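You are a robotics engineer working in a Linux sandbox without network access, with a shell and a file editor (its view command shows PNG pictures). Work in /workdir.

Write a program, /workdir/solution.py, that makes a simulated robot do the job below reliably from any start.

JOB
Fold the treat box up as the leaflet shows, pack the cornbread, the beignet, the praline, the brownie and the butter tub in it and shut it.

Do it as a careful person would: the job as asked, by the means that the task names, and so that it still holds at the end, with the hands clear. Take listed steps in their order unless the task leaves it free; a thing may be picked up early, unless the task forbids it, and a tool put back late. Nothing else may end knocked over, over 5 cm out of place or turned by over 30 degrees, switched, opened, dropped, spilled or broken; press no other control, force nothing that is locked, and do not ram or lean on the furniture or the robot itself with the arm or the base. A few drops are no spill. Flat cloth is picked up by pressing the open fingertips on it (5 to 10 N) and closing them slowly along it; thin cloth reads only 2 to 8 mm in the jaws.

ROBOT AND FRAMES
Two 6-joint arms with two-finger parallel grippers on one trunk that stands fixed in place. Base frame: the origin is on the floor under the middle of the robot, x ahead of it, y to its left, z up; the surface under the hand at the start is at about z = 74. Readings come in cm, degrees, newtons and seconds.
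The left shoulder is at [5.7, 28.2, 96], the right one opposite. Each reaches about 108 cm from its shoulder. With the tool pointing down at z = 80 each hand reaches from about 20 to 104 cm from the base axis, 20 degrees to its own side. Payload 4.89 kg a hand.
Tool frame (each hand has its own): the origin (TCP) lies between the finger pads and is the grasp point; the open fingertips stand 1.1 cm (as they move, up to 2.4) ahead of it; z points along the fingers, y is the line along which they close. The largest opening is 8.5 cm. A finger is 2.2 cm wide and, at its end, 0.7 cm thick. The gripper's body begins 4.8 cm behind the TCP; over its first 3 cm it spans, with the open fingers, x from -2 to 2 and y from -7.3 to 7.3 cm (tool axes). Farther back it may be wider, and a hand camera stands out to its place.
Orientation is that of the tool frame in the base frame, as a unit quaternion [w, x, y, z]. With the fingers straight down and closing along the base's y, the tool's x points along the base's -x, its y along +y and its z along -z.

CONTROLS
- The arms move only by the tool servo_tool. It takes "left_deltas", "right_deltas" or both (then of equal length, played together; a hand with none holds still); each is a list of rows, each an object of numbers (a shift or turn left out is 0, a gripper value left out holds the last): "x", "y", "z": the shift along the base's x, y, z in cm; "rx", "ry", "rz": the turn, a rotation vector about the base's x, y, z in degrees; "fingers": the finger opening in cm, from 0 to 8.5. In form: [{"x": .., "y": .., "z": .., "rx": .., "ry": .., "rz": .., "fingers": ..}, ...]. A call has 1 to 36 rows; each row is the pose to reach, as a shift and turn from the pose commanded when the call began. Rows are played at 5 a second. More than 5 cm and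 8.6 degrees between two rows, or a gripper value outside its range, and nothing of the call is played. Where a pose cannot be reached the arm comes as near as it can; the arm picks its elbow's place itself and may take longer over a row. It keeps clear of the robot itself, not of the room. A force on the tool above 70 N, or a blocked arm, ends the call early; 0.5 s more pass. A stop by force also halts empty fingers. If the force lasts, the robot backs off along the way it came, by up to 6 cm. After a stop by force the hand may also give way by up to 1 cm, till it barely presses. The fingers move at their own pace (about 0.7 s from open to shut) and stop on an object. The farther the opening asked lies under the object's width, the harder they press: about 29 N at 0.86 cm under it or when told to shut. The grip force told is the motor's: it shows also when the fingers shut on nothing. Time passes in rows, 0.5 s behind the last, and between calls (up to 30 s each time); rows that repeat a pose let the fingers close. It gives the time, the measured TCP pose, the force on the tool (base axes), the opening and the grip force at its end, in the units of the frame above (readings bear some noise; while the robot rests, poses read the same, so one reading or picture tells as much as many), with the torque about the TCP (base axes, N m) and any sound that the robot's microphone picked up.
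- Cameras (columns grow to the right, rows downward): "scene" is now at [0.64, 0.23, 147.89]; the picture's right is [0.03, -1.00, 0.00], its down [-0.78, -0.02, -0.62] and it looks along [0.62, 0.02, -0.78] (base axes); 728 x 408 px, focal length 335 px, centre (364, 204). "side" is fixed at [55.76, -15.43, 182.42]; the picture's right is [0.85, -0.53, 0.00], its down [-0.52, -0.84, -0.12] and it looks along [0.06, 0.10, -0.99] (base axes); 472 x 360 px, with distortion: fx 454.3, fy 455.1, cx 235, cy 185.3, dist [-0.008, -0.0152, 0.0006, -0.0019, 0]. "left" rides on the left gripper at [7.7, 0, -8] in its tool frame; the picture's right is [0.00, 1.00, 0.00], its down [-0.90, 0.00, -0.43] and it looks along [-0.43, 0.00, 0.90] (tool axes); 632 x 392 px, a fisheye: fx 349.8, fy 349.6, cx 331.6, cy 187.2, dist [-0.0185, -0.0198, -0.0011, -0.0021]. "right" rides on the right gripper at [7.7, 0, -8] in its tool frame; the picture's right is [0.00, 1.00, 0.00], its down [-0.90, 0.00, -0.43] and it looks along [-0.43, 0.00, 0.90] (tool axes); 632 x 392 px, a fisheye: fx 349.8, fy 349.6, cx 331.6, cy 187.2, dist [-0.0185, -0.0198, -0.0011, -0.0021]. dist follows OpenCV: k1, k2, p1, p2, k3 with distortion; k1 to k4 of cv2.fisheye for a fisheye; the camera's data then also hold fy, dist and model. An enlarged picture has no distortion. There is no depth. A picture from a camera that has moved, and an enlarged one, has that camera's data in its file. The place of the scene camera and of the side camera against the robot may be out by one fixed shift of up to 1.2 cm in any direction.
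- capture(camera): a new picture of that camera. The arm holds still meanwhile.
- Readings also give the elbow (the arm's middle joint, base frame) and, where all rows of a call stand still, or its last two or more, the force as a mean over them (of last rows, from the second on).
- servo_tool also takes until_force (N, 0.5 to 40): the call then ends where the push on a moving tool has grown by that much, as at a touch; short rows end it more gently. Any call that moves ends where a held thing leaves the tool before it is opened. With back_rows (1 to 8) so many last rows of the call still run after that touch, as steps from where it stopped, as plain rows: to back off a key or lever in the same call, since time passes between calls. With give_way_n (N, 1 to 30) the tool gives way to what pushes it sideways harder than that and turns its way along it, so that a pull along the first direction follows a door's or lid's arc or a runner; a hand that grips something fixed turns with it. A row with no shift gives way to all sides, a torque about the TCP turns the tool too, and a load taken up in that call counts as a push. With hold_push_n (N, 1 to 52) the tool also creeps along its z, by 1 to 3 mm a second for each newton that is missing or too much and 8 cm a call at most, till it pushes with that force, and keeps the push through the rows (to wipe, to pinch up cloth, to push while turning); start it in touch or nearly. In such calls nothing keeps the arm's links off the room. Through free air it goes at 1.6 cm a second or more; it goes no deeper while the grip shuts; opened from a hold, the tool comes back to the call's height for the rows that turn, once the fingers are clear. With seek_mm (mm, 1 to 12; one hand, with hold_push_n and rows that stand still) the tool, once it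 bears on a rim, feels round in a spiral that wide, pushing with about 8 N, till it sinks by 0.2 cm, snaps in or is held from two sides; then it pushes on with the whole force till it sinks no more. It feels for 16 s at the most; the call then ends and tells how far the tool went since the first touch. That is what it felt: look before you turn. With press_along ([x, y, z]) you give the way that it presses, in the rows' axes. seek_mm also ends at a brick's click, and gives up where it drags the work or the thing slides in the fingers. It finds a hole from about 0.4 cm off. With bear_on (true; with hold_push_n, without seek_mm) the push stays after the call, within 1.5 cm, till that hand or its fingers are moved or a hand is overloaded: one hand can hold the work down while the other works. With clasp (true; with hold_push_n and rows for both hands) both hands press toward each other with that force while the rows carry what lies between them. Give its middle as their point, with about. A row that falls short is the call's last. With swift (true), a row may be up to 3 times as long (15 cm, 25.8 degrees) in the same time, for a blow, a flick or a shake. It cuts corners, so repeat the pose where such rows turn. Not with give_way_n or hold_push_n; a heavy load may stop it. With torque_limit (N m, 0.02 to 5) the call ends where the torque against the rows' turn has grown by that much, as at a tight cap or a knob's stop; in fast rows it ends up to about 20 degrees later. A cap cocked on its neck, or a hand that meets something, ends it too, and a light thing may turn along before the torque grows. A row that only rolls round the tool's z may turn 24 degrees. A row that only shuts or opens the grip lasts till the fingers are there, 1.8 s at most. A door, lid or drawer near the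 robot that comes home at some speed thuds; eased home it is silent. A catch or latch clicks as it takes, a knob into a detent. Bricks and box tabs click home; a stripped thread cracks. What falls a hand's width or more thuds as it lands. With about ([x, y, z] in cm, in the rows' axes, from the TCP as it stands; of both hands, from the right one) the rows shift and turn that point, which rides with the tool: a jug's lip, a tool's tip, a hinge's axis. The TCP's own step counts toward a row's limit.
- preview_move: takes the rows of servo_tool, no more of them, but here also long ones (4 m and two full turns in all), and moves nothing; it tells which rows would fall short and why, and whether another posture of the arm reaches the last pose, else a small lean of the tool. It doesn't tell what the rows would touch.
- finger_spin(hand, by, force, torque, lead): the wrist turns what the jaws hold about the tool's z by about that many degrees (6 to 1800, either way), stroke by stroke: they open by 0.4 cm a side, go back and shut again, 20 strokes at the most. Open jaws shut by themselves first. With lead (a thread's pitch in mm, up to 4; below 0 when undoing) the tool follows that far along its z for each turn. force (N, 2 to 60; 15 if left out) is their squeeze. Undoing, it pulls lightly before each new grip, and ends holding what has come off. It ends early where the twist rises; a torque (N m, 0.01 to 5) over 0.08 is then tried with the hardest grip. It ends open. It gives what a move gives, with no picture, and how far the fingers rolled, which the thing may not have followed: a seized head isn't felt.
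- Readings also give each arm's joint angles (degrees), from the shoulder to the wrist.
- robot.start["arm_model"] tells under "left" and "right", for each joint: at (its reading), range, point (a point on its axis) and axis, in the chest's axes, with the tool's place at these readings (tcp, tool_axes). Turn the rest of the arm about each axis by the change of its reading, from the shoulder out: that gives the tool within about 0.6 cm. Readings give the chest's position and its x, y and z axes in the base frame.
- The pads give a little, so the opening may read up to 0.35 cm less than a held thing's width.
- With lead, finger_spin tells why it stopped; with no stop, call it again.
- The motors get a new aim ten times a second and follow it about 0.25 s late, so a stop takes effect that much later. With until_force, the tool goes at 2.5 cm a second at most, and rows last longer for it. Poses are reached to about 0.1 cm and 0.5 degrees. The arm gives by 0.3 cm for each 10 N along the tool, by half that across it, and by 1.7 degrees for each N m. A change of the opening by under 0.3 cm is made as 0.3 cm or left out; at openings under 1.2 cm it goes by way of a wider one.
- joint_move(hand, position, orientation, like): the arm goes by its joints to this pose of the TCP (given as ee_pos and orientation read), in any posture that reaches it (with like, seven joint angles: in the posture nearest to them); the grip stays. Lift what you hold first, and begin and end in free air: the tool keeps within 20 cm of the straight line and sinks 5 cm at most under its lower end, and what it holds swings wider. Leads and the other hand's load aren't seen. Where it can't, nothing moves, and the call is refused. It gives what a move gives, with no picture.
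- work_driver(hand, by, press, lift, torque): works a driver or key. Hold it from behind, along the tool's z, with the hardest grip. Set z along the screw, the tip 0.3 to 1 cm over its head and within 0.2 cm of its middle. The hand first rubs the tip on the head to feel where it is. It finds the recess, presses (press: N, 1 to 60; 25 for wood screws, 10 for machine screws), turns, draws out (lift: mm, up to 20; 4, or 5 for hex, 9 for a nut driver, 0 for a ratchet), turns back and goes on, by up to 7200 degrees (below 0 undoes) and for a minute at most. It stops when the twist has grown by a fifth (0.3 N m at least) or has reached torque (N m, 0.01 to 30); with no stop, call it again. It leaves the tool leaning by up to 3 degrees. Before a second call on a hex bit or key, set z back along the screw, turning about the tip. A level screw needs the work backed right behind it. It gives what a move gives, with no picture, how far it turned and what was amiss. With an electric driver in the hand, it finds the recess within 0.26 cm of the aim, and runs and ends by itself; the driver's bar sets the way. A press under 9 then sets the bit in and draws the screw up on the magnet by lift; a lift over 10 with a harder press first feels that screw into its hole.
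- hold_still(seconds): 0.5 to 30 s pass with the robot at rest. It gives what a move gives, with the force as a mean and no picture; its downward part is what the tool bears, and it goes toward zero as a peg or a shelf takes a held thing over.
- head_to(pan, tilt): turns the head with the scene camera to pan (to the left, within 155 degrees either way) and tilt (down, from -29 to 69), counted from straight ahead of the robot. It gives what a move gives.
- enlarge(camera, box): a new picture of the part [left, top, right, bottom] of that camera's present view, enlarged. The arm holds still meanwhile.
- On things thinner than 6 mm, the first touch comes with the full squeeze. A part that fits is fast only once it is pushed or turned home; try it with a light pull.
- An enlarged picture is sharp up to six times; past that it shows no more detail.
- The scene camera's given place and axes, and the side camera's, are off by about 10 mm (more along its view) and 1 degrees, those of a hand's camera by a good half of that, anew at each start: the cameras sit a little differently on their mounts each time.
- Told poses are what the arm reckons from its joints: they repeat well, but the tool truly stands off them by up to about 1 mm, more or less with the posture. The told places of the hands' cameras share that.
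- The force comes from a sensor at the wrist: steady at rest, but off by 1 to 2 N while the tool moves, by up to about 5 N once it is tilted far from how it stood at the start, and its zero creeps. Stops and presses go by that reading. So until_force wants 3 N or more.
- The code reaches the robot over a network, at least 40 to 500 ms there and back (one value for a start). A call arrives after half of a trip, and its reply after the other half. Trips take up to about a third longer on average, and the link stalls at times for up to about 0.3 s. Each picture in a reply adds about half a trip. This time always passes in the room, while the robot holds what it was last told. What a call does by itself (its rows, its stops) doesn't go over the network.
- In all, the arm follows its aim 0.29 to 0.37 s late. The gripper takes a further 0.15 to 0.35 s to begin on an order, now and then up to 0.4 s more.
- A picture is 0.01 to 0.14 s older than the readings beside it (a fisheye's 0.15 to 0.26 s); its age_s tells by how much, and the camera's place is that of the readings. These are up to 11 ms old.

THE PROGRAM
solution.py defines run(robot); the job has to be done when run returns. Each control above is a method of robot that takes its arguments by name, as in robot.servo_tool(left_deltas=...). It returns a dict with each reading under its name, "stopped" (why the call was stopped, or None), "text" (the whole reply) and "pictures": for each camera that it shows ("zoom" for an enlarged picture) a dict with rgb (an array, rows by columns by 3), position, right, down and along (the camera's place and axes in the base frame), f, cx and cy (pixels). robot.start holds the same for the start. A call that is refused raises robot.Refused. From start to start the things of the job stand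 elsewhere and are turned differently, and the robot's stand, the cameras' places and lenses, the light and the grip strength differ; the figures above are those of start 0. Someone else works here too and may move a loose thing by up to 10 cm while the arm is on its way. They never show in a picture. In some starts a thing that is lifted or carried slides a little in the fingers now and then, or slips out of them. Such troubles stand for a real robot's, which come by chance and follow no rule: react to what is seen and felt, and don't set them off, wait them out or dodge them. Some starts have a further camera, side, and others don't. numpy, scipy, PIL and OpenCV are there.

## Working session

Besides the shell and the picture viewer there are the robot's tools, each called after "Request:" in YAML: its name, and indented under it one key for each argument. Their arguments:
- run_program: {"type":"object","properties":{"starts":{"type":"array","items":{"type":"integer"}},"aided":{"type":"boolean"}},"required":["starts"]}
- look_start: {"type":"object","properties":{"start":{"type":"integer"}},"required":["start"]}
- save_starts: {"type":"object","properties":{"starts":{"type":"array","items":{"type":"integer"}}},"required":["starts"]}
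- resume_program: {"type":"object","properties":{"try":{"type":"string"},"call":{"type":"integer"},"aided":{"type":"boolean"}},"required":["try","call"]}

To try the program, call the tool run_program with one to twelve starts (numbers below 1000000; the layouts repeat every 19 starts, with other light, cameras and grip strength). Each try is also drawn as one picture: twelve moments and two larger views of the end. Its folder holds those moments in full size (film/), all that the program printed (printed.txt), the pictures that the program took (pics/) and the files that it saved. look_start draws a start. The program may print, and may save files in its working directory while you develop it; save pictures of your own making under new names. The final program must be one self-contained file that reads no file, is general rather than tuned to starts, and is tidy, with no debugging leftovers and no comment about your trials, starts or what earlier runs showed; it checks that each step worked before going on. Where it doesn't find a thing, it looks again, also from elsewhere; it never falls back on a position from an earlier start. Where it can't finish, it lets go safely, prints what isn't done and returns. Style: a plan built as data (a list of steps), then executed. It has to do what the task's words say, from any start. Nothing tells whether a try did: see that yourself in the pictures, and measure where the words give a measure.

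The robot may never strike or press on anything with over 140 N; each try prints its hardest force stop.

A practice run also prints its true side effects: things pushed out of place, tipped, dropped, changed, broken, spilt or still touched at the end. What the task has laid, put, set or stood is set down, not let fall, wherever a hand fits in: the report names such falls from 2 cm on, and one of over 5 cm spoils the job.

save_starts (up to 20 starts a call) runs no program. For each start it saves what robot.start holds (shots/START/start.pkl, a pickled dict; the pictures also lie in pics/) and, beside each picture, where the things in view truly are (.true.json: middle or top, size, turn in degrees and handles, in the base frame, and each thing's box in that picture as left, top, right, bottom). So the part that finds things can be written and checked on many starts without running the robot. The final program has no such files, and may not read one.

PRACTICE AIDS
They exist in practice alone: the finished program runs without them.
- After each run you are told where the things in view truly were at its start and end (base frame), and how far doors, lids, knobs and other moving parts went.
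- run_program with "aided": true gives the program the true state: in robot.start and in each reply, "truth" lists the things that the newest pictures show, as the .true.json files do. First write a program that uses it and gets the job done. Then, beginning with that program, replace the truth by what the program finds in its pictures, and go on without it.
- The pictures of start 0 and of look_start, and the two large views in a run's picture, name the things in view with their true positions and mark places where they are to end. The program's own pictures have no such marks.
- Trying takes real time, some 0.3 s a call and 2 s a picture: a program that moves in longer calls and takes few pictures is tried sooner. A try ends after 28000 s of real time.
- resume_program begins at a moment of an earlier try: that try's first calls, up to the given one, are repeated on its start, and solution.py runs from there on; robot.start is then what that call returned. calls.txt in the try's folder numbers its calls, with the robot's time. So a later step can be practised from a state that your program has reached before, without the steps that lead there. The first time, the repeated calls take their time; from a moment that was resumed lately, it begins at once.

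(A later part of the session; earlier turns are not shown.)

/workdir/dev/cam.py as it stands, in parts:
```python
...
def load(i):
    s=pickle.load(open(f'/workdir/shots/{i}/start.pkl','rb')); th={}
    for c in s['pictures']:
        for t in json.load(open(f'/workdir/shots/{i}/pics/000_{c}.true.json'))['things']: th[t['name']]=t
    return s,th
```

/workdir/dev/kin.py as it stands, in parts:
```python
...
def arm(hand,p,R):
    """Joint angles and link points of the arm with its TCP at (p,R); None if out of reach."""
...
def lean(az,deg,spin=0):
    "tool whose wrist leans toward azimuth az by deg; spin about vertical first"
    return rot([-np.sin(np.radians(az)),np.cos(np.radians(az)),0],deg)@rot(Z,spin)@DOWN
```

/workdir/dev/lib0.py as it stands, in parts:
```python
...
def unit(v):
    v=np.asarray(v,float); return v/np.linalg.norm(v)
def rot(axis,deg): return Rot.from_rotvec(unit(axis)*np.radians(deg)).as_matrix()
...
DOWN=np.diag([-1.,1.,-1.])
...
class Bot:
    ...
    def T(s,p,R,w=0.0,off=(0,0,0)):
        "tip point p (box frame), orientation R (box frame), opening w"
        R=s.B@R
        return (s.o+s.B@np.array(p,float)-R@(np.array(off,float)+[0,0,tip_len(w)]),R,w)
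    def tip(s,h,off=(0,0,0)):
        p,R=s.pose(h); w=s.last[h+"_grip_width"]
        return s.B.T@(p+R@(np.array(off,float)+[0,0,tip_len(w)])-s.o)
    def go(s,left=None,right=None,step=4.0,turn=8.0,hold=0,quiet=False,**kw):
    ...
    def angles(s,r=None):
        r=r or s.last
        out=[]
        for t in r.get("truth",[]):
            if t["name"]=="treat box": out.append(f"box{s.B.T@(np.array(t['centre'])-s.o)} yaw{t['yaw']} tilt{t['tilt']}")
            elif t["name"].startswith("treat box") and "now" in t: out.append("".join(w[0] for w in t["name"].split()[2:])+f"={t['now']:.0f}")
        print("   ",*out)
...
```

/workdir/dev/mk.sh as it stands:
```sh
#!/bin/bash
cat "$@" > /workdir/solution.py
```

Request:
run_program:
  starts: [9]
  aided: true

```text
start 9: the program ran to its end; ended at 58 s after 36 calls; force stops 0; side effects: none; picture: runs/012_start9/film.png
truly, at the start (base frame, cm): treat box middle [50.1, -17.3, 74.1], turned 165.0 degrees; cornbread middle [32.6, 32.5, 75.9], turned -87.0 degrees; treat box inside top [50.0, -17.4, 74.2], turned 165.0 degrees; beignet middle [32.5, 16.5, 76.0], turned -88.0 degrees; praline middle [40.8, 28.4, 75.7], turned -71.0 degrees; brownie middle [32.6, 24.5, 75.8], turned -97.0 degrees; butter tub middle [40.7, 20.4, 75.9], turned -91.0 degrees; door lever middle [72.2, 71.1, 102.1], turned to -0.0 degrees (shut 0.0, open 40.0); treat box front wall middle [52.8, -7.5, 74.1], turned to -0.0 degrees (shut 90.0, open 0.0); treat box wall top middle [53.6, -4.7, 74.1], turned to -0.0 degrees (shut 90.0, open 0.0); treat box inner wall middle [54.3, -1.9, 74.1], turned to -0.0 degrees (shut 90.0, open 0.0); treat box left front ear middle [63.6, -10.6, 74.1], turned to -0.0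 degrees (shut 90.0, open 0.0); treat box left side middle [61.0, -20.4, 74.1], turned to -0.0 degrees (shut 90.0, open 0.0); treat box right front ear middle [41.9, -4.5, 74.1], turned to -0.0 degrees (shut 90.0, open 0.0); treat box right side middle [39.2, -14.3, 74.1], turned to -0.0 degrees (shut 90.0, open 0.0); treat box back wall middle [47.4, -27.1, 74.1], turned to -0.0 degrees (shut 90.0, open 0.0)
truly, at the end (base frame, cm): treat box middle [47.2, -20.2, 74.1], turned 172.0 degrees; cornbread middle [32.6, 32.5, 75.9], turned -87.0 degrees; treat box inside top [47.2, -20.3, 74.2], turned 172.0 degrees; beignet middle [32.5, 16.5, 76.0], turned -88.0 degrees; praline middle [40.8, 28.4, 75.7], turned -71.0 degrees; brownie middle [32.6, 24.5, 75.8], turned -97.0 degrees; butter tub middle [40.7, 20.4, 75.9], turned -91.0 degrees; treat box back wall middle [45.8, -30.2, 74.1], turned to 0.0 degrees (shut 90.0, open 0.0); treat box right back ear middle [34.6, -28.6, 74.1], turned to 0.2 degrees (shut 90.0, open 0.0); treat box right side middle [36.0, -18.6, 74.1], turned to 0.1 degrees (shut 90.0, open 0.0); treat box left back ear middle [56.9, -31.8, 74.1], turned to 0.2 degrees (shut 90.0, open 0.0); treat box left side middle [58.4, -21.8, 74.1], turned to 0.2 degrees (shut 90.0, open 0.0); treat box lid middle [44.4, -39.9, 74.1], turned to -0.0 degrees (shut 90.0, open 0.0); treat box front wall middle [48.7, -10.1, 74.1], turned to 0.0 degrees (shut 90.0, open 0.0); treat box right lid wing middle [34.1, -38.8, 74.1], turned to 0.1 degrees (shut 90.0, open 0.0); treat box right front ear middle [37.5, -8.5, 74.1], turned to 0.1 degrees (shut 90.0, open 0.0)
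truly, parts that move: door lever turns from 0 (shut) to 40 (open) degrees: -0 at the start, -0 to -0 on the way, -0 at the end; treat box front wall turns from 90 (shut) to 0 (open) degrees: -0 at the start, -0 to -0 on the way, 0 at the end; treat box wall top turns from 90 (shut) to 0 (open) degrees: -0 at the start, -0 to -0 on the way, -0 at the end; treat box inner wall turns from 90 (shut) to 0 (open) degrees: -0 at the start, -0 to -0 on the way, -0 at the end; treat box left front ear turns from 90 (shut) to 0 (open) degrees: -0 at the start, -0 to -0 on the way, -0 at the end; treat box left side turns from 90 (shut) to 0 (open) degrees: -0 at the start, -0 to 0.2 on the way, 0.2 at the end; treat box right front ear turns from 90 (shut) to 0 (open) degrees: -0 at the start, -0 to 0.1 on the way, 0.1 at the end; treat box right side turns from 90 (shut) to 0 (open) degrees: -0 at the start, -0 to 0.1 on the way, 0.1 at the end
#13 t23.1 r:tip[ 47.98 -19.98   0.15] F[ 0.9 -0.3  0.8] e0.00 w0.0 stopped in row 8 (right hand): touch
0 0.0 [ 47.98 -19.98  76.59] [ 47.98 -19.98   0.15] [ 0.53 -0.17  0.44]
#17 t29.8 r:tip[ 47.98 -19.99   0.17] F[ 0.5 -0.1  0.2] e0.00 w2.01 stopped in row 8 (right hand): touch
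2 2.01 [ 47.98 -19.98  76.62] [ 47.98 -19.98   0.18] [ 0.37 -0.07  0.29]
#21 t36.0 r:tip[ 48.02 -20.01   0.22] F[ 0.6 -0.3  0.8] e0.00 w4.0 stopped in row 8 (right hand): touch
4 4.0 [ 48.02 -20.    76.49] [ 48.02 -20.01   0.23] [ 0.48 -0.24  0.67]
#25 t42.1 r:tip[ 48.03 -19.98   0.21] F[ 0.8 -0.1  0.6] e0.00 w6.0 stopped in row 8 (right hand): touch
6 6.0 [ 48.03 -19.98  76.1 ] [ 48.03 -19.98   0.22] [ 0.87 -0.24  0.46]
#29 t48.2 r:tip[ 48.   -20.06   0.24] F[0.4 0.  0.7] e0.00 w8.52 stopped in row 7 (right hand): touch
8.5 8.52 [ 48.   -20.06  75.3 ] [ 48.   -20.06   0.25] [ 0.35 -0.06  0.42]
right hand would fall short: row 4, 5, 6, 7, 8, 9, 10, 11 (row 4: the arm would meet the robot's body; short by 1.0 cm and 0.0 degrees; another posture of the arm reaches the last pose) 0.3780951499938965
#32 t53.4 r:tip[ 47.96 -19.95   0.21] F[0.7 0.3 1.3] e0.00 w8.52 stopped in row 8 (right hand): touch
#33 t54.8 r:tip[ 47.97 -20.     0.22] F[-0.52  1.32  4.77] e0.00 w8.57
#34 t57.5 r:tip[ 45.08 -25.03   0.24] F[2.02 1.74 6.  ] e0.00 w8.57
    box[ 47.2 -20.2   0.1] yaw172.0 tilt0 bw=0 rbe=0 rs=0 lbe=0 ls=0 l=-0 fw=-0 rlw=0 rfe=0
#35 t58.3 r:tip[ 45.   -24.98   2.01] F[ 0.2 -0.2 -0.3] e0.20 w8.48
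    box[ 47.2 -20.2   0.1] yaw172.0 tilt0 bw=0 rbe=0 rs=0 lbe=0 ls=0 l=-0 fw=0 rlw=0 rfe=0
```

```bash
cd /workdir; cp $(find runs -name grip.png | tail -1) /tmp/a.png
```

```text
(no output)
```

View /tmp/a.png

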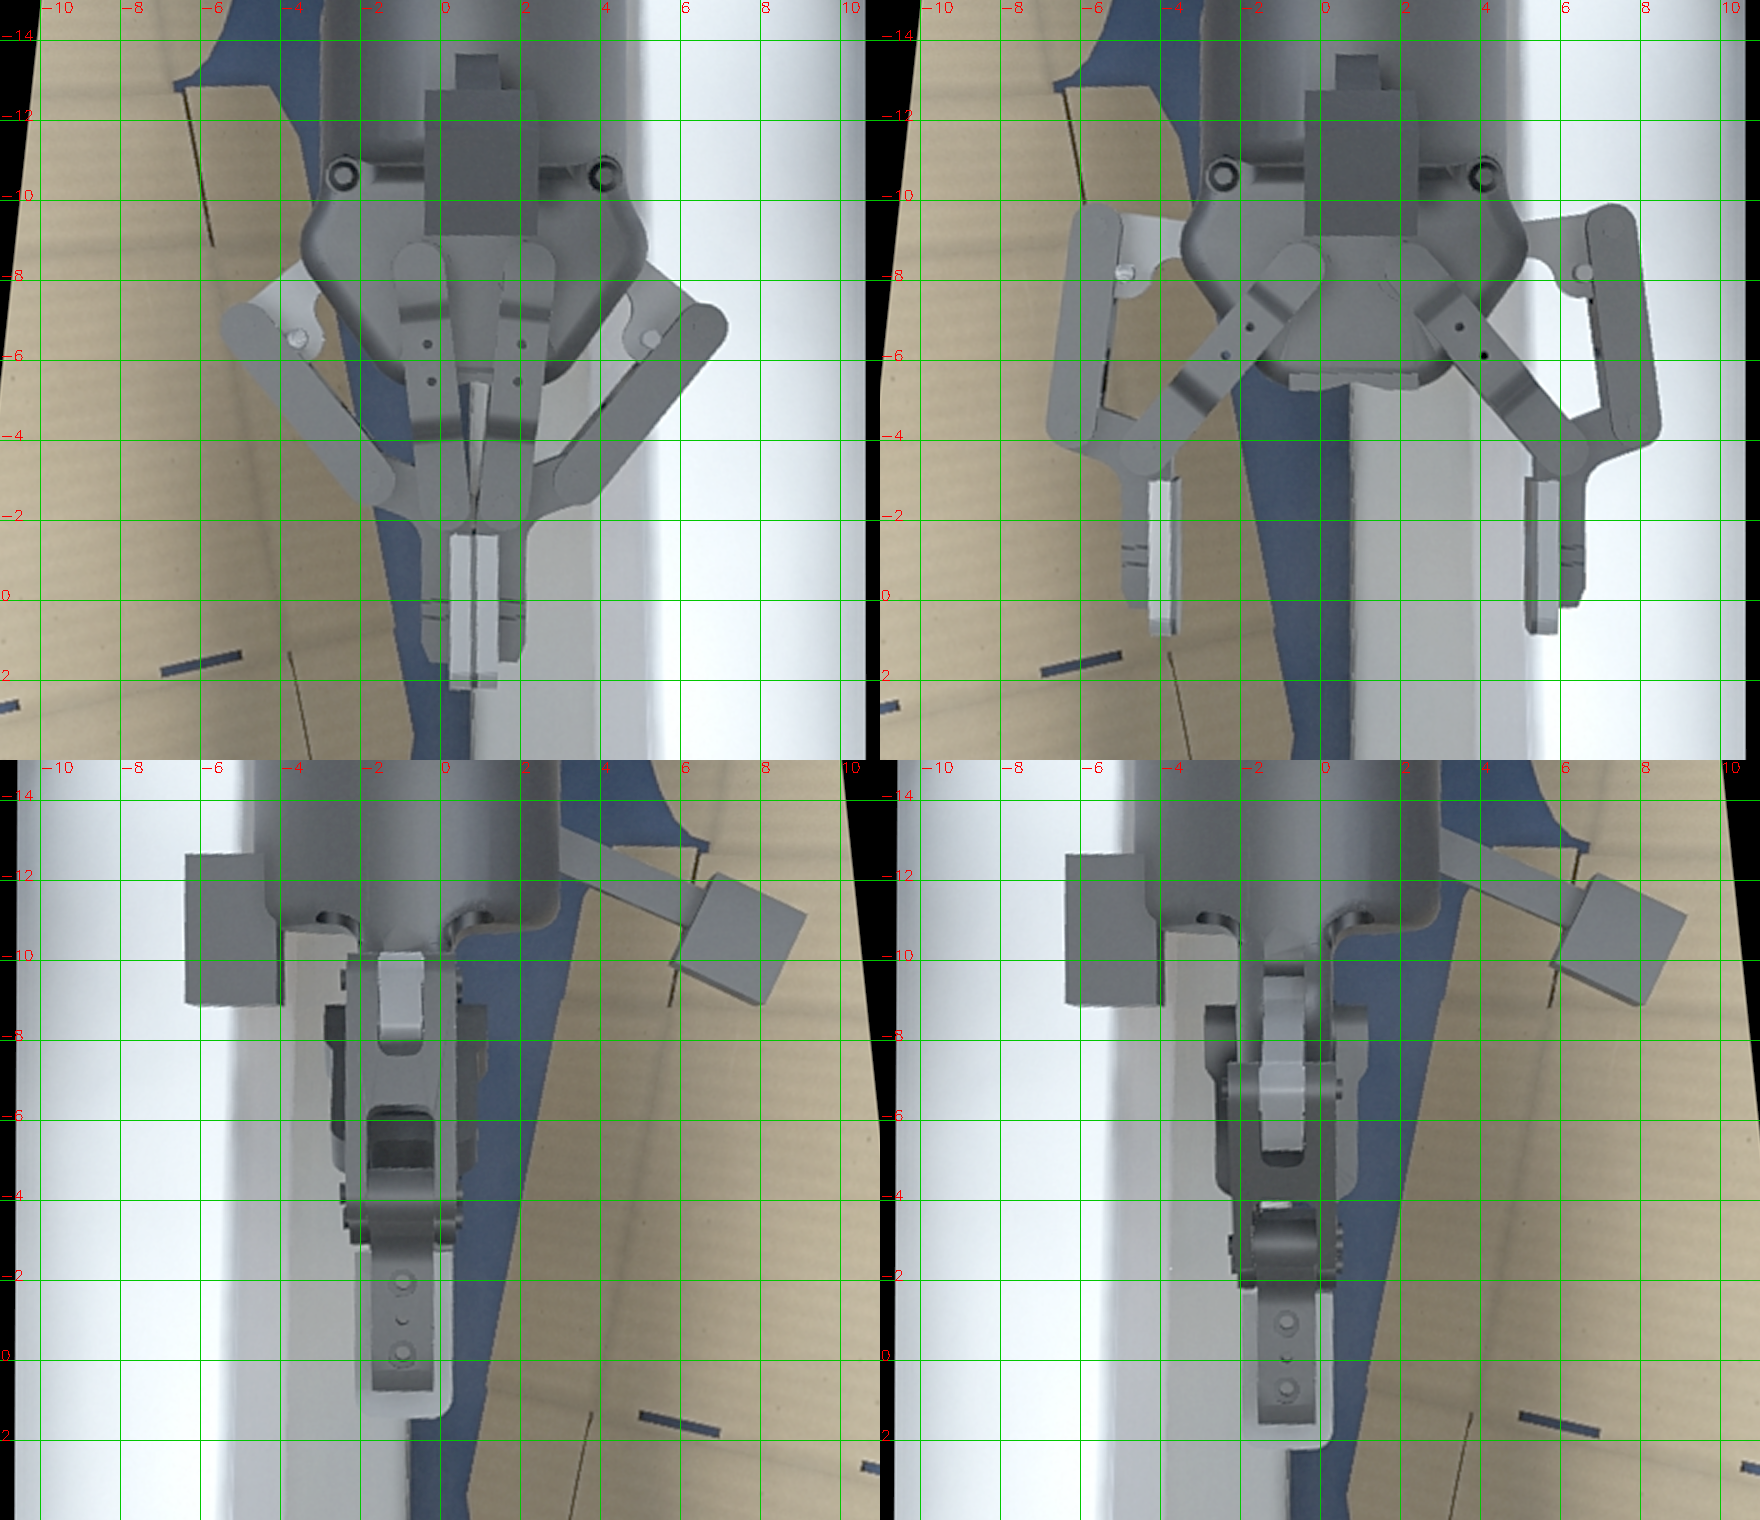

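```bash
cd /workdir; sed -i 's/def tip_len(w).*/def tip_len(w): return np.sqrt(5.715**2-(w\/2-0.6)**2)-3.26/' dev/lib0.py; cat > dev/e3.py <<'EOF'
import pickle
def rows(p0,R0,p,R,n=36):
    rv=np.degrees(Rot.from_matrix(R@R0.T).as_rotvec()); d=p-p0
    return [dict(zip(("x","y","z","rx","ry","rz"),map(float,np.r_[d,rv]*k/n))) for k in range(1,n+1)]
def run(robot):
    b=Bot(robot); b.o=np.array([0,0,74.])
    b.go(left=b.T((40,40,40),DOWN),right=b.T((48,-20,15),DOWN),quiet=True)
    b.go(right=b.T((48,-20,1),DOWN,8.5),hold=2,quiet=True)
    b.go(right=b.T((48,-20,-1),DOWN,8.5),step=0.15,until_force=5)
    b.go(right=[b.T((48,-20,b.tip("right")[2]),DOWN,8.5)]*4,hold_push_n=18)
    z=b.tip("right")[2]
    b.go(right=b.T((45,-25,z),DOWN,8.5),step=1,turn=2,hold_push_n=18,hold=2); b.angles()
    b.go(right=b.T((45,-25,z),rot(Z,15)@DOWN,8.5),step=1,turn=2,hold_push_n=18,hold=2); b.angles()
    b.go(right=b.T((48,-20,z),rot(Z,15)@DOWN,8.5),step=0.3,turn=2,hold_push_n=30,hold=2); b.angles()
    b.go(right=b.T((45,-25,z),rot(Z,15)@DOWN,8.5),step=3,turn=2,hold=2); b.angles()
    b.go(right=b.T((45,-25,5),DOWN,0))
    b.go(right=b.T((45,-30,15),DOWN,0),quiet=True)
    rng=np.random.default_rng(0); data=[]
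    def rl(m): return lean(rng.uniform(0,360),rng.uniform(0,m),rng.uniform(-130,130))
    for k in range(200):
        a=rng.uniform(-60,90); r=rng.uniform(10,28)
        p=np.array([6+r*np.cos(np.radians(a)),-42+r*np.sin(np.radians(a)),rng.uniform(76,90)]); R=rl(45)
        t=robot.preview_move(right_deltas=rows(*b.cmd["right"],p,R))["text"]
        data.append(({"right":(b.cmd["right"],(p,R)),"left":(b.cmd["left"],b.cmd["left"])},t))
    b.go(left=b.T((35,0,30),lean(120,10),0),right=b.T((45,-35,20),DOWN,0),quiet=True)
    for k in range(250):
        c=np.array([rng.uniform(36,55),rng.uniform(-35,-15),77])
        pl=c+np.r_[rng.uniform(-5,5),rng.uniform(-2,3),rng.uniform(0,3)]; pr=c+np.r_[rng.uniform(-5,5),rng.uniform(-3,2),rng.uniform(0,3)]
        Rl=lean(rng.uniform(40,180),rng.uniform(0,40),rng.uniform(-130,130)); Rr=rl(15)
        t=robot.preview_move(right_deltas=rows(*b.cmd["right"],pr,Rr),left_deltas=rows(*b.cmd["left"],pl,Rl))["text"]
        data.append(({"right":(b.cmd["right"],(pr,Rr)),"left":(b.cmd["left"],(pl,Rl))},t))
    pickle.dump(data,open("probe.pkl","wb"))
EOF
dev/mk.sh dev/lib0.py dev/kin.py dev/e3.py
```

```text
(no output)
```

Request:
run_program:
  starts: [9]
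  aided: true

```text
start 9: the program ran to its end; ended at 46 s after 461 calls; force stops 1, the hardest at 70 N; side effects: none; picture: runs/013_start9/film.png
truly, at the start (base frame, cm): treat box middle [50.1, -17.3, 74.1], turned 165.0 degrees; cornbread middle [32.6, 32.5, 75.9], turned -87.0 degrees; treat box inside top [50.0, -17.4, 74.2], turned 165.0 degrees; beignet middle [32.5, 16.5, 76.0], turned -88.0 degrees; praline middle [40.8, 28.4, 75.7], turned -71.0 degrees; brownie middle [32.6, 24.5, 75.8], turned -97.0 degrees; butter tub middle [40.7, 20.4, 75.9], turned -91.0 degrees; door lever middle [72.2, 71.1, 102.1], turned to -0.0 degrees (shut 0.0, open 40.0); treat box front wall middle [52.8, -7.5, 74.1], turned to -0.0 degrees (shut 90.0, open 0.0); treat box wall top middle [53.6, -4.7, 74.1], turned to -0.0 degrees (shut 90.0, open 0.0); treat box inner wall middle [54.3, -1.9, 74.1], turned to -0.0 degrees (shut 90.0, open 0.0); treat box left front ear middle [63.6, -10.6, 74.1], turned to -0.0 degrees (shut 90.0, open 0.0); treat box left side middle [61.0, -20.4, 74.1], turned to -0.0 degrees (shut 90.0, open 0.0); treat box right front ear middle [41.9, -4.5, 74.1], turned to -0.0 degrees (shut 90.0, open 0.0); treat box right side middle [39.2, -14.3, 74.1], turned to -0.0 degrees (shut 90.0, open 0.0); treat box back wall middle [47.4, -27.1, 74.1], turned to -0.0 degrees (shut 90.0, open 0.0)
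truly, at the end (base frame, cm): treat box middle [48.3, -19.2, 74.1], turned 169.0 degrees; cornbread middle [32.6, 32.5, 75.9], turned -87.0 degrees; treat box inside top [48.3, -19.3, 74.2], turned 169.0 degrees; beignet middle [32.5, 16.5, 76.0], turned -88.0 degrees; praline middle [40.8, 28.4, 75.7], turned -71.0 degrees; brownie middle [32.6, 24.5, 75.8], turned -97.0 degrees; butter tub middle [40.7, 20.4, 75.9], turned -91.0 degrees; treat box lid middle [44.4, -38.8, 74.1], turned to -0.0 degrees (shut 90.0, open 0.0); treat box back wall middle [46.3, -29.2, 74.1], turned to -0.0 degrees (shut 90.0, open 0.0); treat box right lid wing middle [34.2, -37.1, 74.1], turned to 0.3 degrees (shut 90.0, open 0.0); treat box left lid wing middle [54.5, -41.2, 74.1], turned to 0.2 degrees (shut 90.0, open 0.0); treat box right back ear middle [35.3, -26.9, 74.2], turned to 0.6 degrees (shut 90.0, open 0.0); treat box left back ear middle [57.4, -31.3, 74.2], turned to 0.7 degrees (shut 90.0, open 0.0); treat box lid flap middle [42.6, -48.0, 74.1], turned to 0.0 degrees (shut 90.0, open 0.0); treat box right side middle [37.2, -17.0, 74.1], turned to 0.8 degrees (shut 90.0, open 0.0); treat box left side middle [59.4, -21.4, 74.1], turned to 0.8 degrees (shut 90.0, open 0.0)
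truly, parts that move: door lever turns from 0 (shut) to 40 (open) degrees: -0 at the start, -0 to -0 on the way, -0 at the end; treat box front wall turns from 90 (shut) to 0 (open) degrees: -0 at the start, -0 to 0.2 on the way, 0.1 at the end; treat box wall top turns from 90 (shut) to 0 (open) degrees: -0 at the start, -0 to -0 on the way, 0 at the end; treat box inner wall turns from 90 (shut) to 0 (open) degrees: -0 at the start, -0 to -0 on the way, -0 at the end; treat box left front ear turns from 90 (shut) to 0 (open) degrees: -0 at the start, -0 to -0 on the way, -0 at the end; treat box left side turns from 90 (shut) to 0 (open) degrees: -0 at the start, -0 to 0.8 on the way, 0.8 at the end; treat box right front ear turns from 90 (shut) to 0 (open) degrees: -0 at the start, -0 to 0.3 on the way, 0.3 at the end; treat box right side turns from 90 (shut) to 0 (open) degrees: -0 at the start, -0 to 0.8 on the way, 0.8 at the end
#3 t6.5 r:tip[ 48.01 -20.01   0.14] F[ 0.3 -0.1  0.7] e0.00 w8.52 stopped in row 9 (right hand): touch
#4 t8.0 r:tip[ 48.02 -20.     0.12] F[-3.96 -1.4  18.21] e0.00 w8.57
#5 t10.3 r:tip[ 45.3  -24.82   0.06] F[ 4.71  5.93 19.26] e0.00 w8.69
    box[ 47.8 -20.4   0.1] yaw165.0 tilt0 bw=0 rs=0 rbe=0 ls=0 lbe=0 l=-0 fw=0 rlw=0 rfe=0
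#6 t12.9 r:tip[ 44.97 -25.06   0.01] F[ 4.48  2.37 17.5 ] e0.00 w8.81
    box[ 47.4 -20.7   0.1] yaw167.0 tilt0 bw=0 rs=0 rbe=0 ls=0 lbe=0 fw=0 l=-0 rlw=0 rfe=0
#7 t18.0 r:tip[ 47.73 -20.37   0.05] F[-6.35 -9.96 29.93] e0.00 w8.69
    box[ 50.1 -16.7   0.1] yaw169.0 tilt0 bw=0 rs=0 rbe=0 ls=0 fw=-0 lbe=0 l=-0 rfe=0 wt=0
#8 t19.3 r:tip[ 45.75 -23.98   0.06] F[ 2.94  5.88 29.04] e0.00 w8.69 stops so far: 1, the hardest at 70 N stopped in row 4 (right hand): the force on the tool passed its limit at 70 N (the readings are from after the stop); the commanded pose is now the measured one
    box[ 48.3 -19.2   0.1] yaw169.0 tilt0 bw=0 rbe=1 rs=1 lbe=1 ls=1 l=-0 fw=0 rlw=0 rfe=0
#9 t20.9 r:tip[ 44.98 -25.04   4.94] F[ 0.4  0.  -1.1] e0.09 w0.0 stops so far: 1, the hardest at 70 N
#10 t22.2 r:tip[ 44.99 -30.08  14.87] F[ 0.6  0.2 -0.3] e0.17 w0.0 stops so far: 1, the hardest at 70 N
#11 t34.6 l:tip[34.9  -0.05 29.93] F[-0.6  0.4 -0.2] e0.13 w0.0 r:tip[ 44.98 -35.03  19.87] F[ 0.5  0.2 -0.7] e0.14 w0.0 stops so far: 1, the hardest at 70 N
```

```bash
cd /workdir; cp $(find runs -name probe.pkl | tail -1) dev/probe.pkl; python3 -c "
import pickle,re,collections
d=pickle.load(open('dev/probe.pkl','rb'))
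C=collections.Counter((i>=200,re.sub(r'[\d.]+(, [\d.]+)*','N',t)[:230]) for i,(_,t) in enumerate(d))
for k,v in C.most_common(): print(v,k)
"
```

```text
144 (True, 'every row is in reach')
69 (True, 'left hand would fall short: row N (row N: the arm would meet the other arm; short by N cm and N degrees; another posture of the arm reaches the last pose)\nright hand would fall short: row N (row N: the arm would meet the other arm')
55 (False, "right hand would fall short: row N (row N: the arm would meet the robot's body; short by N cm and N degrees; no clear posture reaches the last pose from here)")
54 (False, 'every row is in reach')
24 (False, "right hand would fall short: row N (row N: the arm would meet the robot's body; short by N cm and N degrees; no clear posture reaches the last pose from here; it does with the tool turned by [-N, -N] degrees about the base axes)")
23 (False, "right hand would fall short: row N (row N: the arm would meet the robot's body; short by N cm and N degrees; no clear posture reaches the last pose from here; it does with the tool turned by [-N] degrees about the base axes)")
17 (False, "right hand would fall short: row N (row N: the arm would meet the robot's body; short by N cm and N degrees; another posture of the arm reaches the last pose)")
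12 (False, "right hand would fall short: row N (row N: the arm would meet the robot's body; short by N cm and N degrees; no clear posture reaches the last pose from here; it does with the tool turned by [-N, -N, -N] degrees about the base axe")
9 (True, 'right hand would fall short: row N (row N: the arm would meet the other arm; short by N cm and N degrees; another posture of the arm reaches the last pose)')
8 (False, "right hand would fall short: row N (row N: the arm would meet the robot's body; short by N cm and N degrees; no clear posture reaches the last pose from here; it does with the tool turned by [N] degrees about the base axes)")
7 (True, 'left hand would fall short: row N (row N: the arm would meet the other arm; short by N cm and N degrees; no clear posture reaches the last pose from here; it does with the tool turned by [-N, -N] degrees about the base axes)\nright')
5 (False, "right hand would fall short: row N (row N: the arm would meet the robot's body; short by N cm and N degrees; no clear posture reaches the last pose from here; it does with the tool turned by [N, -N] degrees about the base axes)")
5 (True, 'left hand would fall short: row N (row N: the arm would meet the other arm; short by N cm and N degrees; no clear posture reaches the last pose from here; it does with the tool turned by [-N, -N, -N] degrees about the base axes)\nr')
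5 (True, 'left hand would fall short: row N (row N: the arm would meet the other arm; short by N cm and N degrees; another posture of the arm reaches the last pose)')
4 (True, 'left hand would fall short: row N (row N: the arm would meet the other arm; short by N cm and N degrees; no clear posture reaches the last pose from here; it does with the tool turned by [-N, -N] degrees about the base axes)')
2 (True, 'left hand would fall short: row N (row N: the arm would meet the other arm; short by N cm and N degrees; no clear posture reaches the last pose from here; it does with the tool turned by [-N, -N, -N] degrees about the base axes)')
1 (False, 'right hand would fall short: row N (row N: joint N at its end (N is at the shoulder); short by N cm and N degrees; another posture of the arm reaches the last pose)')
1 (False, "right hand would fall short: row N (row N: the arm would meet the robot's body; short by N cm and N degrees; no clear posture reaches the last pose from here; it does with the tool turned by [N, -N, -N] degrees about the base axes")
1 (True, 'left hand would fall short: row N (row N: joint N at its end (N is at the shoulder); short by N cm and N degrees; no clear posture reaches the last pose from here; it does with the tool turned by [N, -N] degrees about the base axe')
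1 (True, 'left hand would fall short: row N (row N: the arm would meet the other arm; short by N cm and N degrees; no clear posture reaches the last pose from here; it does with the tool turned by [N, -N] degrees about the base axes)')
1 (True, 'left hand would fall short: row N (row N: the arm would meet the other arm; short by N cm and N degrees; no clear posture reaches the last pose from here; it does with the tool turned by [-N] degrees about the base axes)\nright han')
1 (True, 'left hand would fall short: row N (row N: the arm would meet the other arm; short by N cm and N degrees; no clear posture reaches the last pose from here; it does with the tool turned by [N, -N] degrees about the base axes)\nright ')
1 (True, 'left hand would fall short: row N (row N: the arm would meet the other arm; short by N cm and N degrees; no clear posture reaches the last pose from here; it does with the tool turned by [-N] degrees about the base axes)')
```

```bash
cd /workdir; cat > dev/t.py <<'EOF'
exec(open('/workdir/dev/lib0.py').read()); exec(open('/workdir/dev/kin.py').read())
import pickle,re
d=pickle.load(open('/workdir/dev/probe.pkl','rb'))
def at(seg,f):
    (p0,R0),(p,R)=seg; return p0+f*(p-p0),Rot.from_rotvec(f*Rot.from_matrix(R@R0.T).as_rotvec()).as_matrix()@R0
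names=['upper','elbow','fore','w1','w2','body','knuck','cam','box2','fing']
def caps(hand,p,R):
    S,E2,E,P4,P5,W=arm(hand,p,R)[1]; zt=R[:,2]; xt=R[:,0]; yt=R[:,1]; n=unit(P5-P4); dd=unit(W-P5); nn=unit(E2-E)
    return [(S,E2-2.5*unit(E2-S),5.0),(E+2*nn,E+14*nn,5.5),(E,P4,3.8),(P4-2*n,P4+12*n,4.0),(P5-dd,W+dd,4.0),(W-2*zt,p-10*zt,4.0),
     (p-6.5*zt-5*yt,p-6.5*zt+5*yt,1.6),(p-10.3*zt,p-10.3*zt+8.3*xt,1.6),(p-10.5*zt,p-10.5*zt-4.2*xt,1.6),(p-5*zt,p+1.4*zt,1.3)]
def sd(a,b):
    A=np.linspace(a[0],a[1],40);B=np.linspace(b[0],b[1],40); return np.linalg.norm(A[:,None]-B[None],axis=2).min()-a[2]-b[2]
import collections
res=collections.defaultdict(list); ok=collections.defaultdict(list)
for i,(s,t) in enumerate(d):
    m=re.search(r'\(row (\d+): the arm would meet the (\w+)',t)
    if not m and 'every' not in t: continue
    f=(int(m[1])-0.5)/36 if m else 1
    if arm('right',*at(s['right'],f)) is None: continue
    cr=caps('right',*at(s['right'],f))
    if i>=200:
        cl=caps('left',*at(s['left'],f))
        g=min((sd(a,b),names[j]+'-'+names[k]) for j,a in enumerate(cl) for k,b in enumerate(cr))
        g=(g[0],'2:'+'-'.join(sorted(g[1].split('-'))))
    else:
        S=arm('right',*at(s['right'],f))[1][0]; b0=np.array([6,-42,96.])
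        body={'sh':(b0-[0,0,10],b0+[0,0,2],6.0),'sh2':(b0+(S-b0)*0.27,b0+(S-b0)*1.14,6.0),'up':cr[0]}
        g=min([(sd(a,b),names[j]+'-'+k) for j,a in enumerate(cr) for k,b in body.items() if j>=3])
        if m and g[0]>3.5: print(i,g,at(s['right'],f)[0],at(s['right'],f)[1][:,2],arm('right',*at(s['right'],f))[0],min((c[1][2]-c[2],c[1][0]-c[2],n) for c,n in zip(cr,names)))
    (res if m else ok)[g[1]].append(g[0])
for k in sorted(set(res)|set(ok)): print(k,'FAIL',np.sort(res[k]).round(1)[::max(1,len(res[k])//10)],'OK',np.sort(ok[k])[:4].round(1))
EOF
cd dev; python3 t.py | cut -c1-260 | tail -50
```

```text
104 (np.float64(4.035345232155855), 'cam-sh2') [ 22.1  -31.27  87.17] [ 0.25 -0.45 -0.86] [ 30.99 -28.35 158.5  128.89 121.06 -15.8 ] (np.float64(84.67472439288353), np.float64(21.145432952301704), 'fing')
108 (np.float64(3.6208706880188863), 'w1-sh') [ 35.26 -36.74  87.76] [ 0.29  0.08 -0.96] [-27.61 -33.46 159.   138.39  78.51   9.16] (np.float64(85.1240984980489), np.float64(34.35979421582454), 'fing')
109 (np.float64(6.419751797847505), 'w2-up') [ 17.88 -18.78  78.05] [-0.21 -0.02 -0.98] [ 26.8   -2.81 155.29 141.13  85.33  50.34] (np.float64(75.38691156402756), np.float64(16.284354931245222), 'fing')
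111 (np.float64(4.350657994211279), 'w1-sh') [ 35.08 -35.12  86.87] [ 0.27 -0.13 -0.95] [ -8.97 -22.16 158.34 152.95  94.91  -5.56] (np.float64(84.2356060462302), np.float64(34.157123844121166), 'fing')
112 (np.float64(5.013536218141692), 'cam-sh2') [ 18.35 -31.09  81.15] [-0.35 -0.13 -0.93] [  2.02 -20.35 157.36 116.13  96.96  54.22] (np.float64(78.55567201691677), np.float64(16.558722438479496), 'fing')
116 (np.float64(3.8926200184127904), 'w1-sh') [ 32.   -28.94  90.66] [ 0.34  0.06 -0.94] [ -5.78 -40.61 158.4  137.47  84.75  51.1 ] (np.float64(88.04779353720924), np.float64(31.180825871072702), 'fing')
118 (np.float64(3.6439134008761798), 'w1-sh') [ 33.57 -31.98  89.48] [ 0.35 -0.08 -0.93] [ -4.16 -32.08 159.01 147.95  93.33  -8.23] (np.float64(86.87973138884871), np.float64(32.76133674445433), 'fing')
120 (np.float64(4.010347980792336), 'w1-sh') [ 31.17 -45.49  84.48] [ 0.05 -0.07 -1.  ] [-38.15 -26.88 158.66 136.42  91.41 -78.87] (np.float64(81.7848221737748), np.float64(29.934495521525164), 'fing')
121 (np.float64(3.5816496300617775), 'w1-sh') [ 28.28 -30.24  87.44] [ 0.24 -0.17 -0.95] [  8.27 -31.81 159.11 139.99 101.85  11.27] (np.float64(84.80657158795043), np.float64(27.32020578271053), 'fing')
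122 (np.float64(4.043460755050328), 'w1-sh') [ 29.52 -27.98  90.39] [ 0.41 -0.18 -0.89] [ 17.91 -30.77 158.47 148.09 107.53  27.42] (np.float64(87.84014600217918), np.float64(28.79215629359535), 'fing')
123 (np.float64(3.941552115709367), 'cam-sh2') [ 34.34 -44.22  84.81] [ 0.23  0.2  -0.95] [-51.08 -28.08 158.64 129.96  72.56  -7.38] (np.float64(82.17129438462779), np.float64(33.360150177677426), 'fing')
127 (np.float64(3.7912025834969754), 'w1-sh') [ 17.78 -19.7   83.37] [-0.01  0.05 -1.  ] [ 26.69 -25.54 159.03 134.5   87.09 -49.25] (np.float64(80.67478379635656), np.float64(16.47441134218815), 'fing')
128 (np.float64(3.8321269473011697), 'w1-sh') [ 29.7  -30.36  85.94] [ 0.13  0.04 -0.99] [ -8.29 -32.34 158.73 133.6   86.36 -37.77] (np.float64(83.25211786178788), np.float64(28.590775229217144), 'fing')
131 (np.float64(8.787023752948992), 'knuck-sh2') [ 11.06 -26.15  82.69] [ 0.21 -0.62 -0.76] [ 64.39  -4.2  149.29 113.28 117.31 104.77] (np.float64(80.33066270340674), np.float64(10.052621484471603), 'fing')
139 (np.float64(3.534762813378297), 'w1-sh') [ 33.17 -45.63  81.92] [ 0.1   0.02 -1.  ] [-41.4  -16.83 159.75 146.41  85.63 -84.55] (np.float64(79.22529630592027), np.float64(32.00113067440695), 'fing')
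141 (np.float64(3.719632044137178), 'cam-sh2') [ 15.82 -20.5   84.  ] [-0.  0. -1.] [ 30.74 -29.55 158.73 129.18  89.85  -7.01] (np.float64(81.29930480131644), np.float64(14.514127591016196), 'fing')
143 (np.float64(4.152460760453954), 'w1-sh') [ 31.12 -31.96  85.01] [ 0.09  0.19 -0.98] [-21.42 -30.3  158.33 128.72  77.78  20.02] (np.float64(82.33854276998613), np.float64(29.948300712792086), 'fing')
145 (np.float64(10.96016341164136), 'cam-sh2') [ 18.02 -21.12  80.24] [-0.46 -0.08 -0.89] [ 20.18  -2.35 147.57 118.03  85.14  40.41] (np.float64(77.69795605110761), np.float64(16.083759133301484), 'fing')
151 (np.float64(4.43152816238214), 'w2-up') [ 25.21 -35.11  84.05] [ 0.09 -0.53 -0.85] [ 18.03 -14.62 158.51 138.48 121.89  -7.47] (np.float64(81.566640113722), np.float64(24.029922870651202), 'fing')
152 (np.float64(3.618806868107889), 'cam-sh2') [ 27.8  -28.59  86.85] [ 0.12  0.06 -0.99] [ -4.63 -37.15 158.16 127.62  85.91   1.08] (np.float64(84.1579491954301), np.float64(26.668037378698127), 'fing')
162 (np.float64(3.8287536508432094), 'w1-sh') [ 28.14 -32.41  86.04] [ 0.26 -0.41 -0.87] [ 18.88 -18.16 159.26 148.56 118.34 -94.54] (np.float64(83.52039834469363), np.float64(27.20237427071149), 'fing')
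168 (np.float64(3.909061526594499), 'w1-sh') [ 24.58 -46.16  81.56] [-0.27 -0.14 -0.95] [-33.81 -18.95 159.11 131.66 105.63  22.82] (np.float64(78.92436697709297), np.float64(22.901813079681247), 'fing')
170 (np.float64(4.240153758151369), 'cam-sh2') [ 26.04 -27.67  80.8 ] [-0.14  0.19 -0.97] [ -9.44 -17.72 158.63 130.77  80.43  10.2 ] (np.float64(78.13653138542779), np.float64(24.54185541032253), 'fing')
171 (np.float64(3.8587559048044167), 'w1-sh') [ 31.37 -39.02  87.71] [ 0.18  0.05 -0.98] [-34.89 -43.28 158.38 121.85  81.56 -47.72] (np.float64(85.030183616809), np.float64(30.320904518474343), 'fing')
172 (np.float64(4.007639664002328), 'cam-sh2') [ 16.13 -24.66  82.57] [ 0.01 -0.21 -0.98] [ 32.85 -24.14 158.54 128.02 100.29  19.6 ] (np.float64(79.90354398902291), np.float64(14.837720889684242), 'fing')
173 (np.float64(3.784077597360154), 'w1-sh') [ 25.52 -27.76  81.73] [-0.01 -0.05 -1.  ] [  5.42 -19.22 159.29 139.13  92.53  33.72] (np.float64(79.02942936417173), np.float64(24.202804245730984), 'fing')
174 (np.float64(3.9114589236788593), 'w1-sh') [ 24.81 -28.32  86.21] [ 0.07 -0.02 -1.  ] [  2.18 -38.06 158.44 124.47  91.06  47.01] (np.float64(83.51373459708738), np.float64(23.61494734183455), 'fing')
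175 (np.float64(3.7730232338997673), 'w1-sh') [ 27.92 -35.39  81.58] [-0.09  0.27 -0.96] [ -33.49  -24.12  159.11  121.75   79.99 -108.02] (np.float64(78.93808521474554), np.float64(26.4897053370246), 'fing')
176 (np.float64(3.8136376168944075), 'w2-up') [ 31.49 -51.    77.76] [-0.    0.02 -1.  ] [-49.67  -1.19 159.38 157.44  89.51  17.93] (np.float64(75.05863860450673), np.float64(30.18832553485004), 'fing')
183 (np.float64(4.31042231586644), 'w1-sh') [ 32.07 -39.86  82.72] [ 0.04  0.03 -1.  ] [-29.09 -20.67 158.46 138.75  87.27  29.15] (np.float64(80.02220579717185), np.float64(30.827811260519628), 'fing')
191 (np.float64(4.406763018382781), 'w1-sh') [ 28.96 -31.77  80.17] [-0.1   0.21 -0.97] [-19.72 -14.5  158.57 134.32  80.55  54.49] (np.float64(77.51073747528815), np.float64(27.52037724701798), 'fing')
194 (np.float64(3.9939800359453326), 'w1-sh') [ 17.56 -21.83  81.16] [-0.21  0.08 -0.97] [ 14.97 -21.1  158.9  127.05  82.64 -54.66] (np.float64(78.49225948384208), np.float64(15.96175117652463), 'fing')
2:body-body FAIL [-4.7 -4.4 -4.3 -4.  -3.2 -2.7 -2.6] OK [-7.1 -6.4 -5.8 -5.6]
2:body-box2 FAIL [-4.5 -4.3 -3.9 -3.1 -2.8 -2.7 -2.4 -1.7 -1.6 -1.6 -1.5 -1.4 -1.4 -1.1] OK [-4.9 -4.8 -4.8 -4.7]
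2:body-cam FAIL [-5.4 -4.7 -4.6 -3.9 -3.4 -3.2 -2.7 -2.4 -2.2 -2.  -1.3] OK [-5.3 -5.1 -4.8 -4.7]
2:body-knuck FAIL [-5.2 -4.4 -4.1 -3.8 -3.4 -2.6 -2.6 -2.6 -2.6 -2.3 -2.3 -2.2 -2.1 -2.1 -1.3 -0.8] OK [-4.6 -4.4 -3.8 -3.5]
2:body-w2 FAIL [] OK [-7.8 -6.7 -5.7 -5.2]
2:box2-cam FAIL [-2.4 -2.  -1.8 -0.   0.1] OK [-3.1 -2.3  1.7]
2:box2-knuck FAIL [] OK [-2.  -0.7 -0.5]
2:cam-cam FAIL [-0.9] OK []
2:cam-knuck FAIL [-2.5 -0.6] OK [-0.7 -0.5]
2:fing-fing FAIL [] OK [-0.6  1.1  4. ]
2:fing-knuck FAIL [] OK [-2.2]
2:knuck-knuck FAIL [-2.9 -2.9 -2.8 -2.8 -2.6 -1.7 -1.4] OK [-3.1 -3.  -2.8 -2.8]
2:w2-w2 FAIL [-1.3 -1.3 -1.3 -0.6 -0.6 -0.6 -0.6 -0.5] OK [-7.9 -7.8 -7.6 -7.2]
cam-sh2 FAIL [0.8 1.7 1.9 2.  2.1 2.4 2.5 2.6 2.7 3.5 3.9 5. ] OK [4.  4.  4.1 5. ]
fing-sh FAIL [] OK [9.5]
knuck-sh2 FAIL [0.3 2.1 2.3 2.3 2.4 2.5 2.7 2.9 3.  3.  8.8] OK [1.2 2.4 3.4 4.2]
w1-sh FAIL [3.  3.3 3.4 3.6 3.6 3.8 3.8 3.9 4.  4.1 4.4] OK [3.9 4.9 7.2 7.6]
w2-up FAIL [ 2.9  3.2  3.2  3.5  3.6  3.7  3.8  3.8  3.9  3.9  4.1  4.4  6.4  6.9 10.2 10.4] OK [3.5 3.9 6.2 6.8]
```

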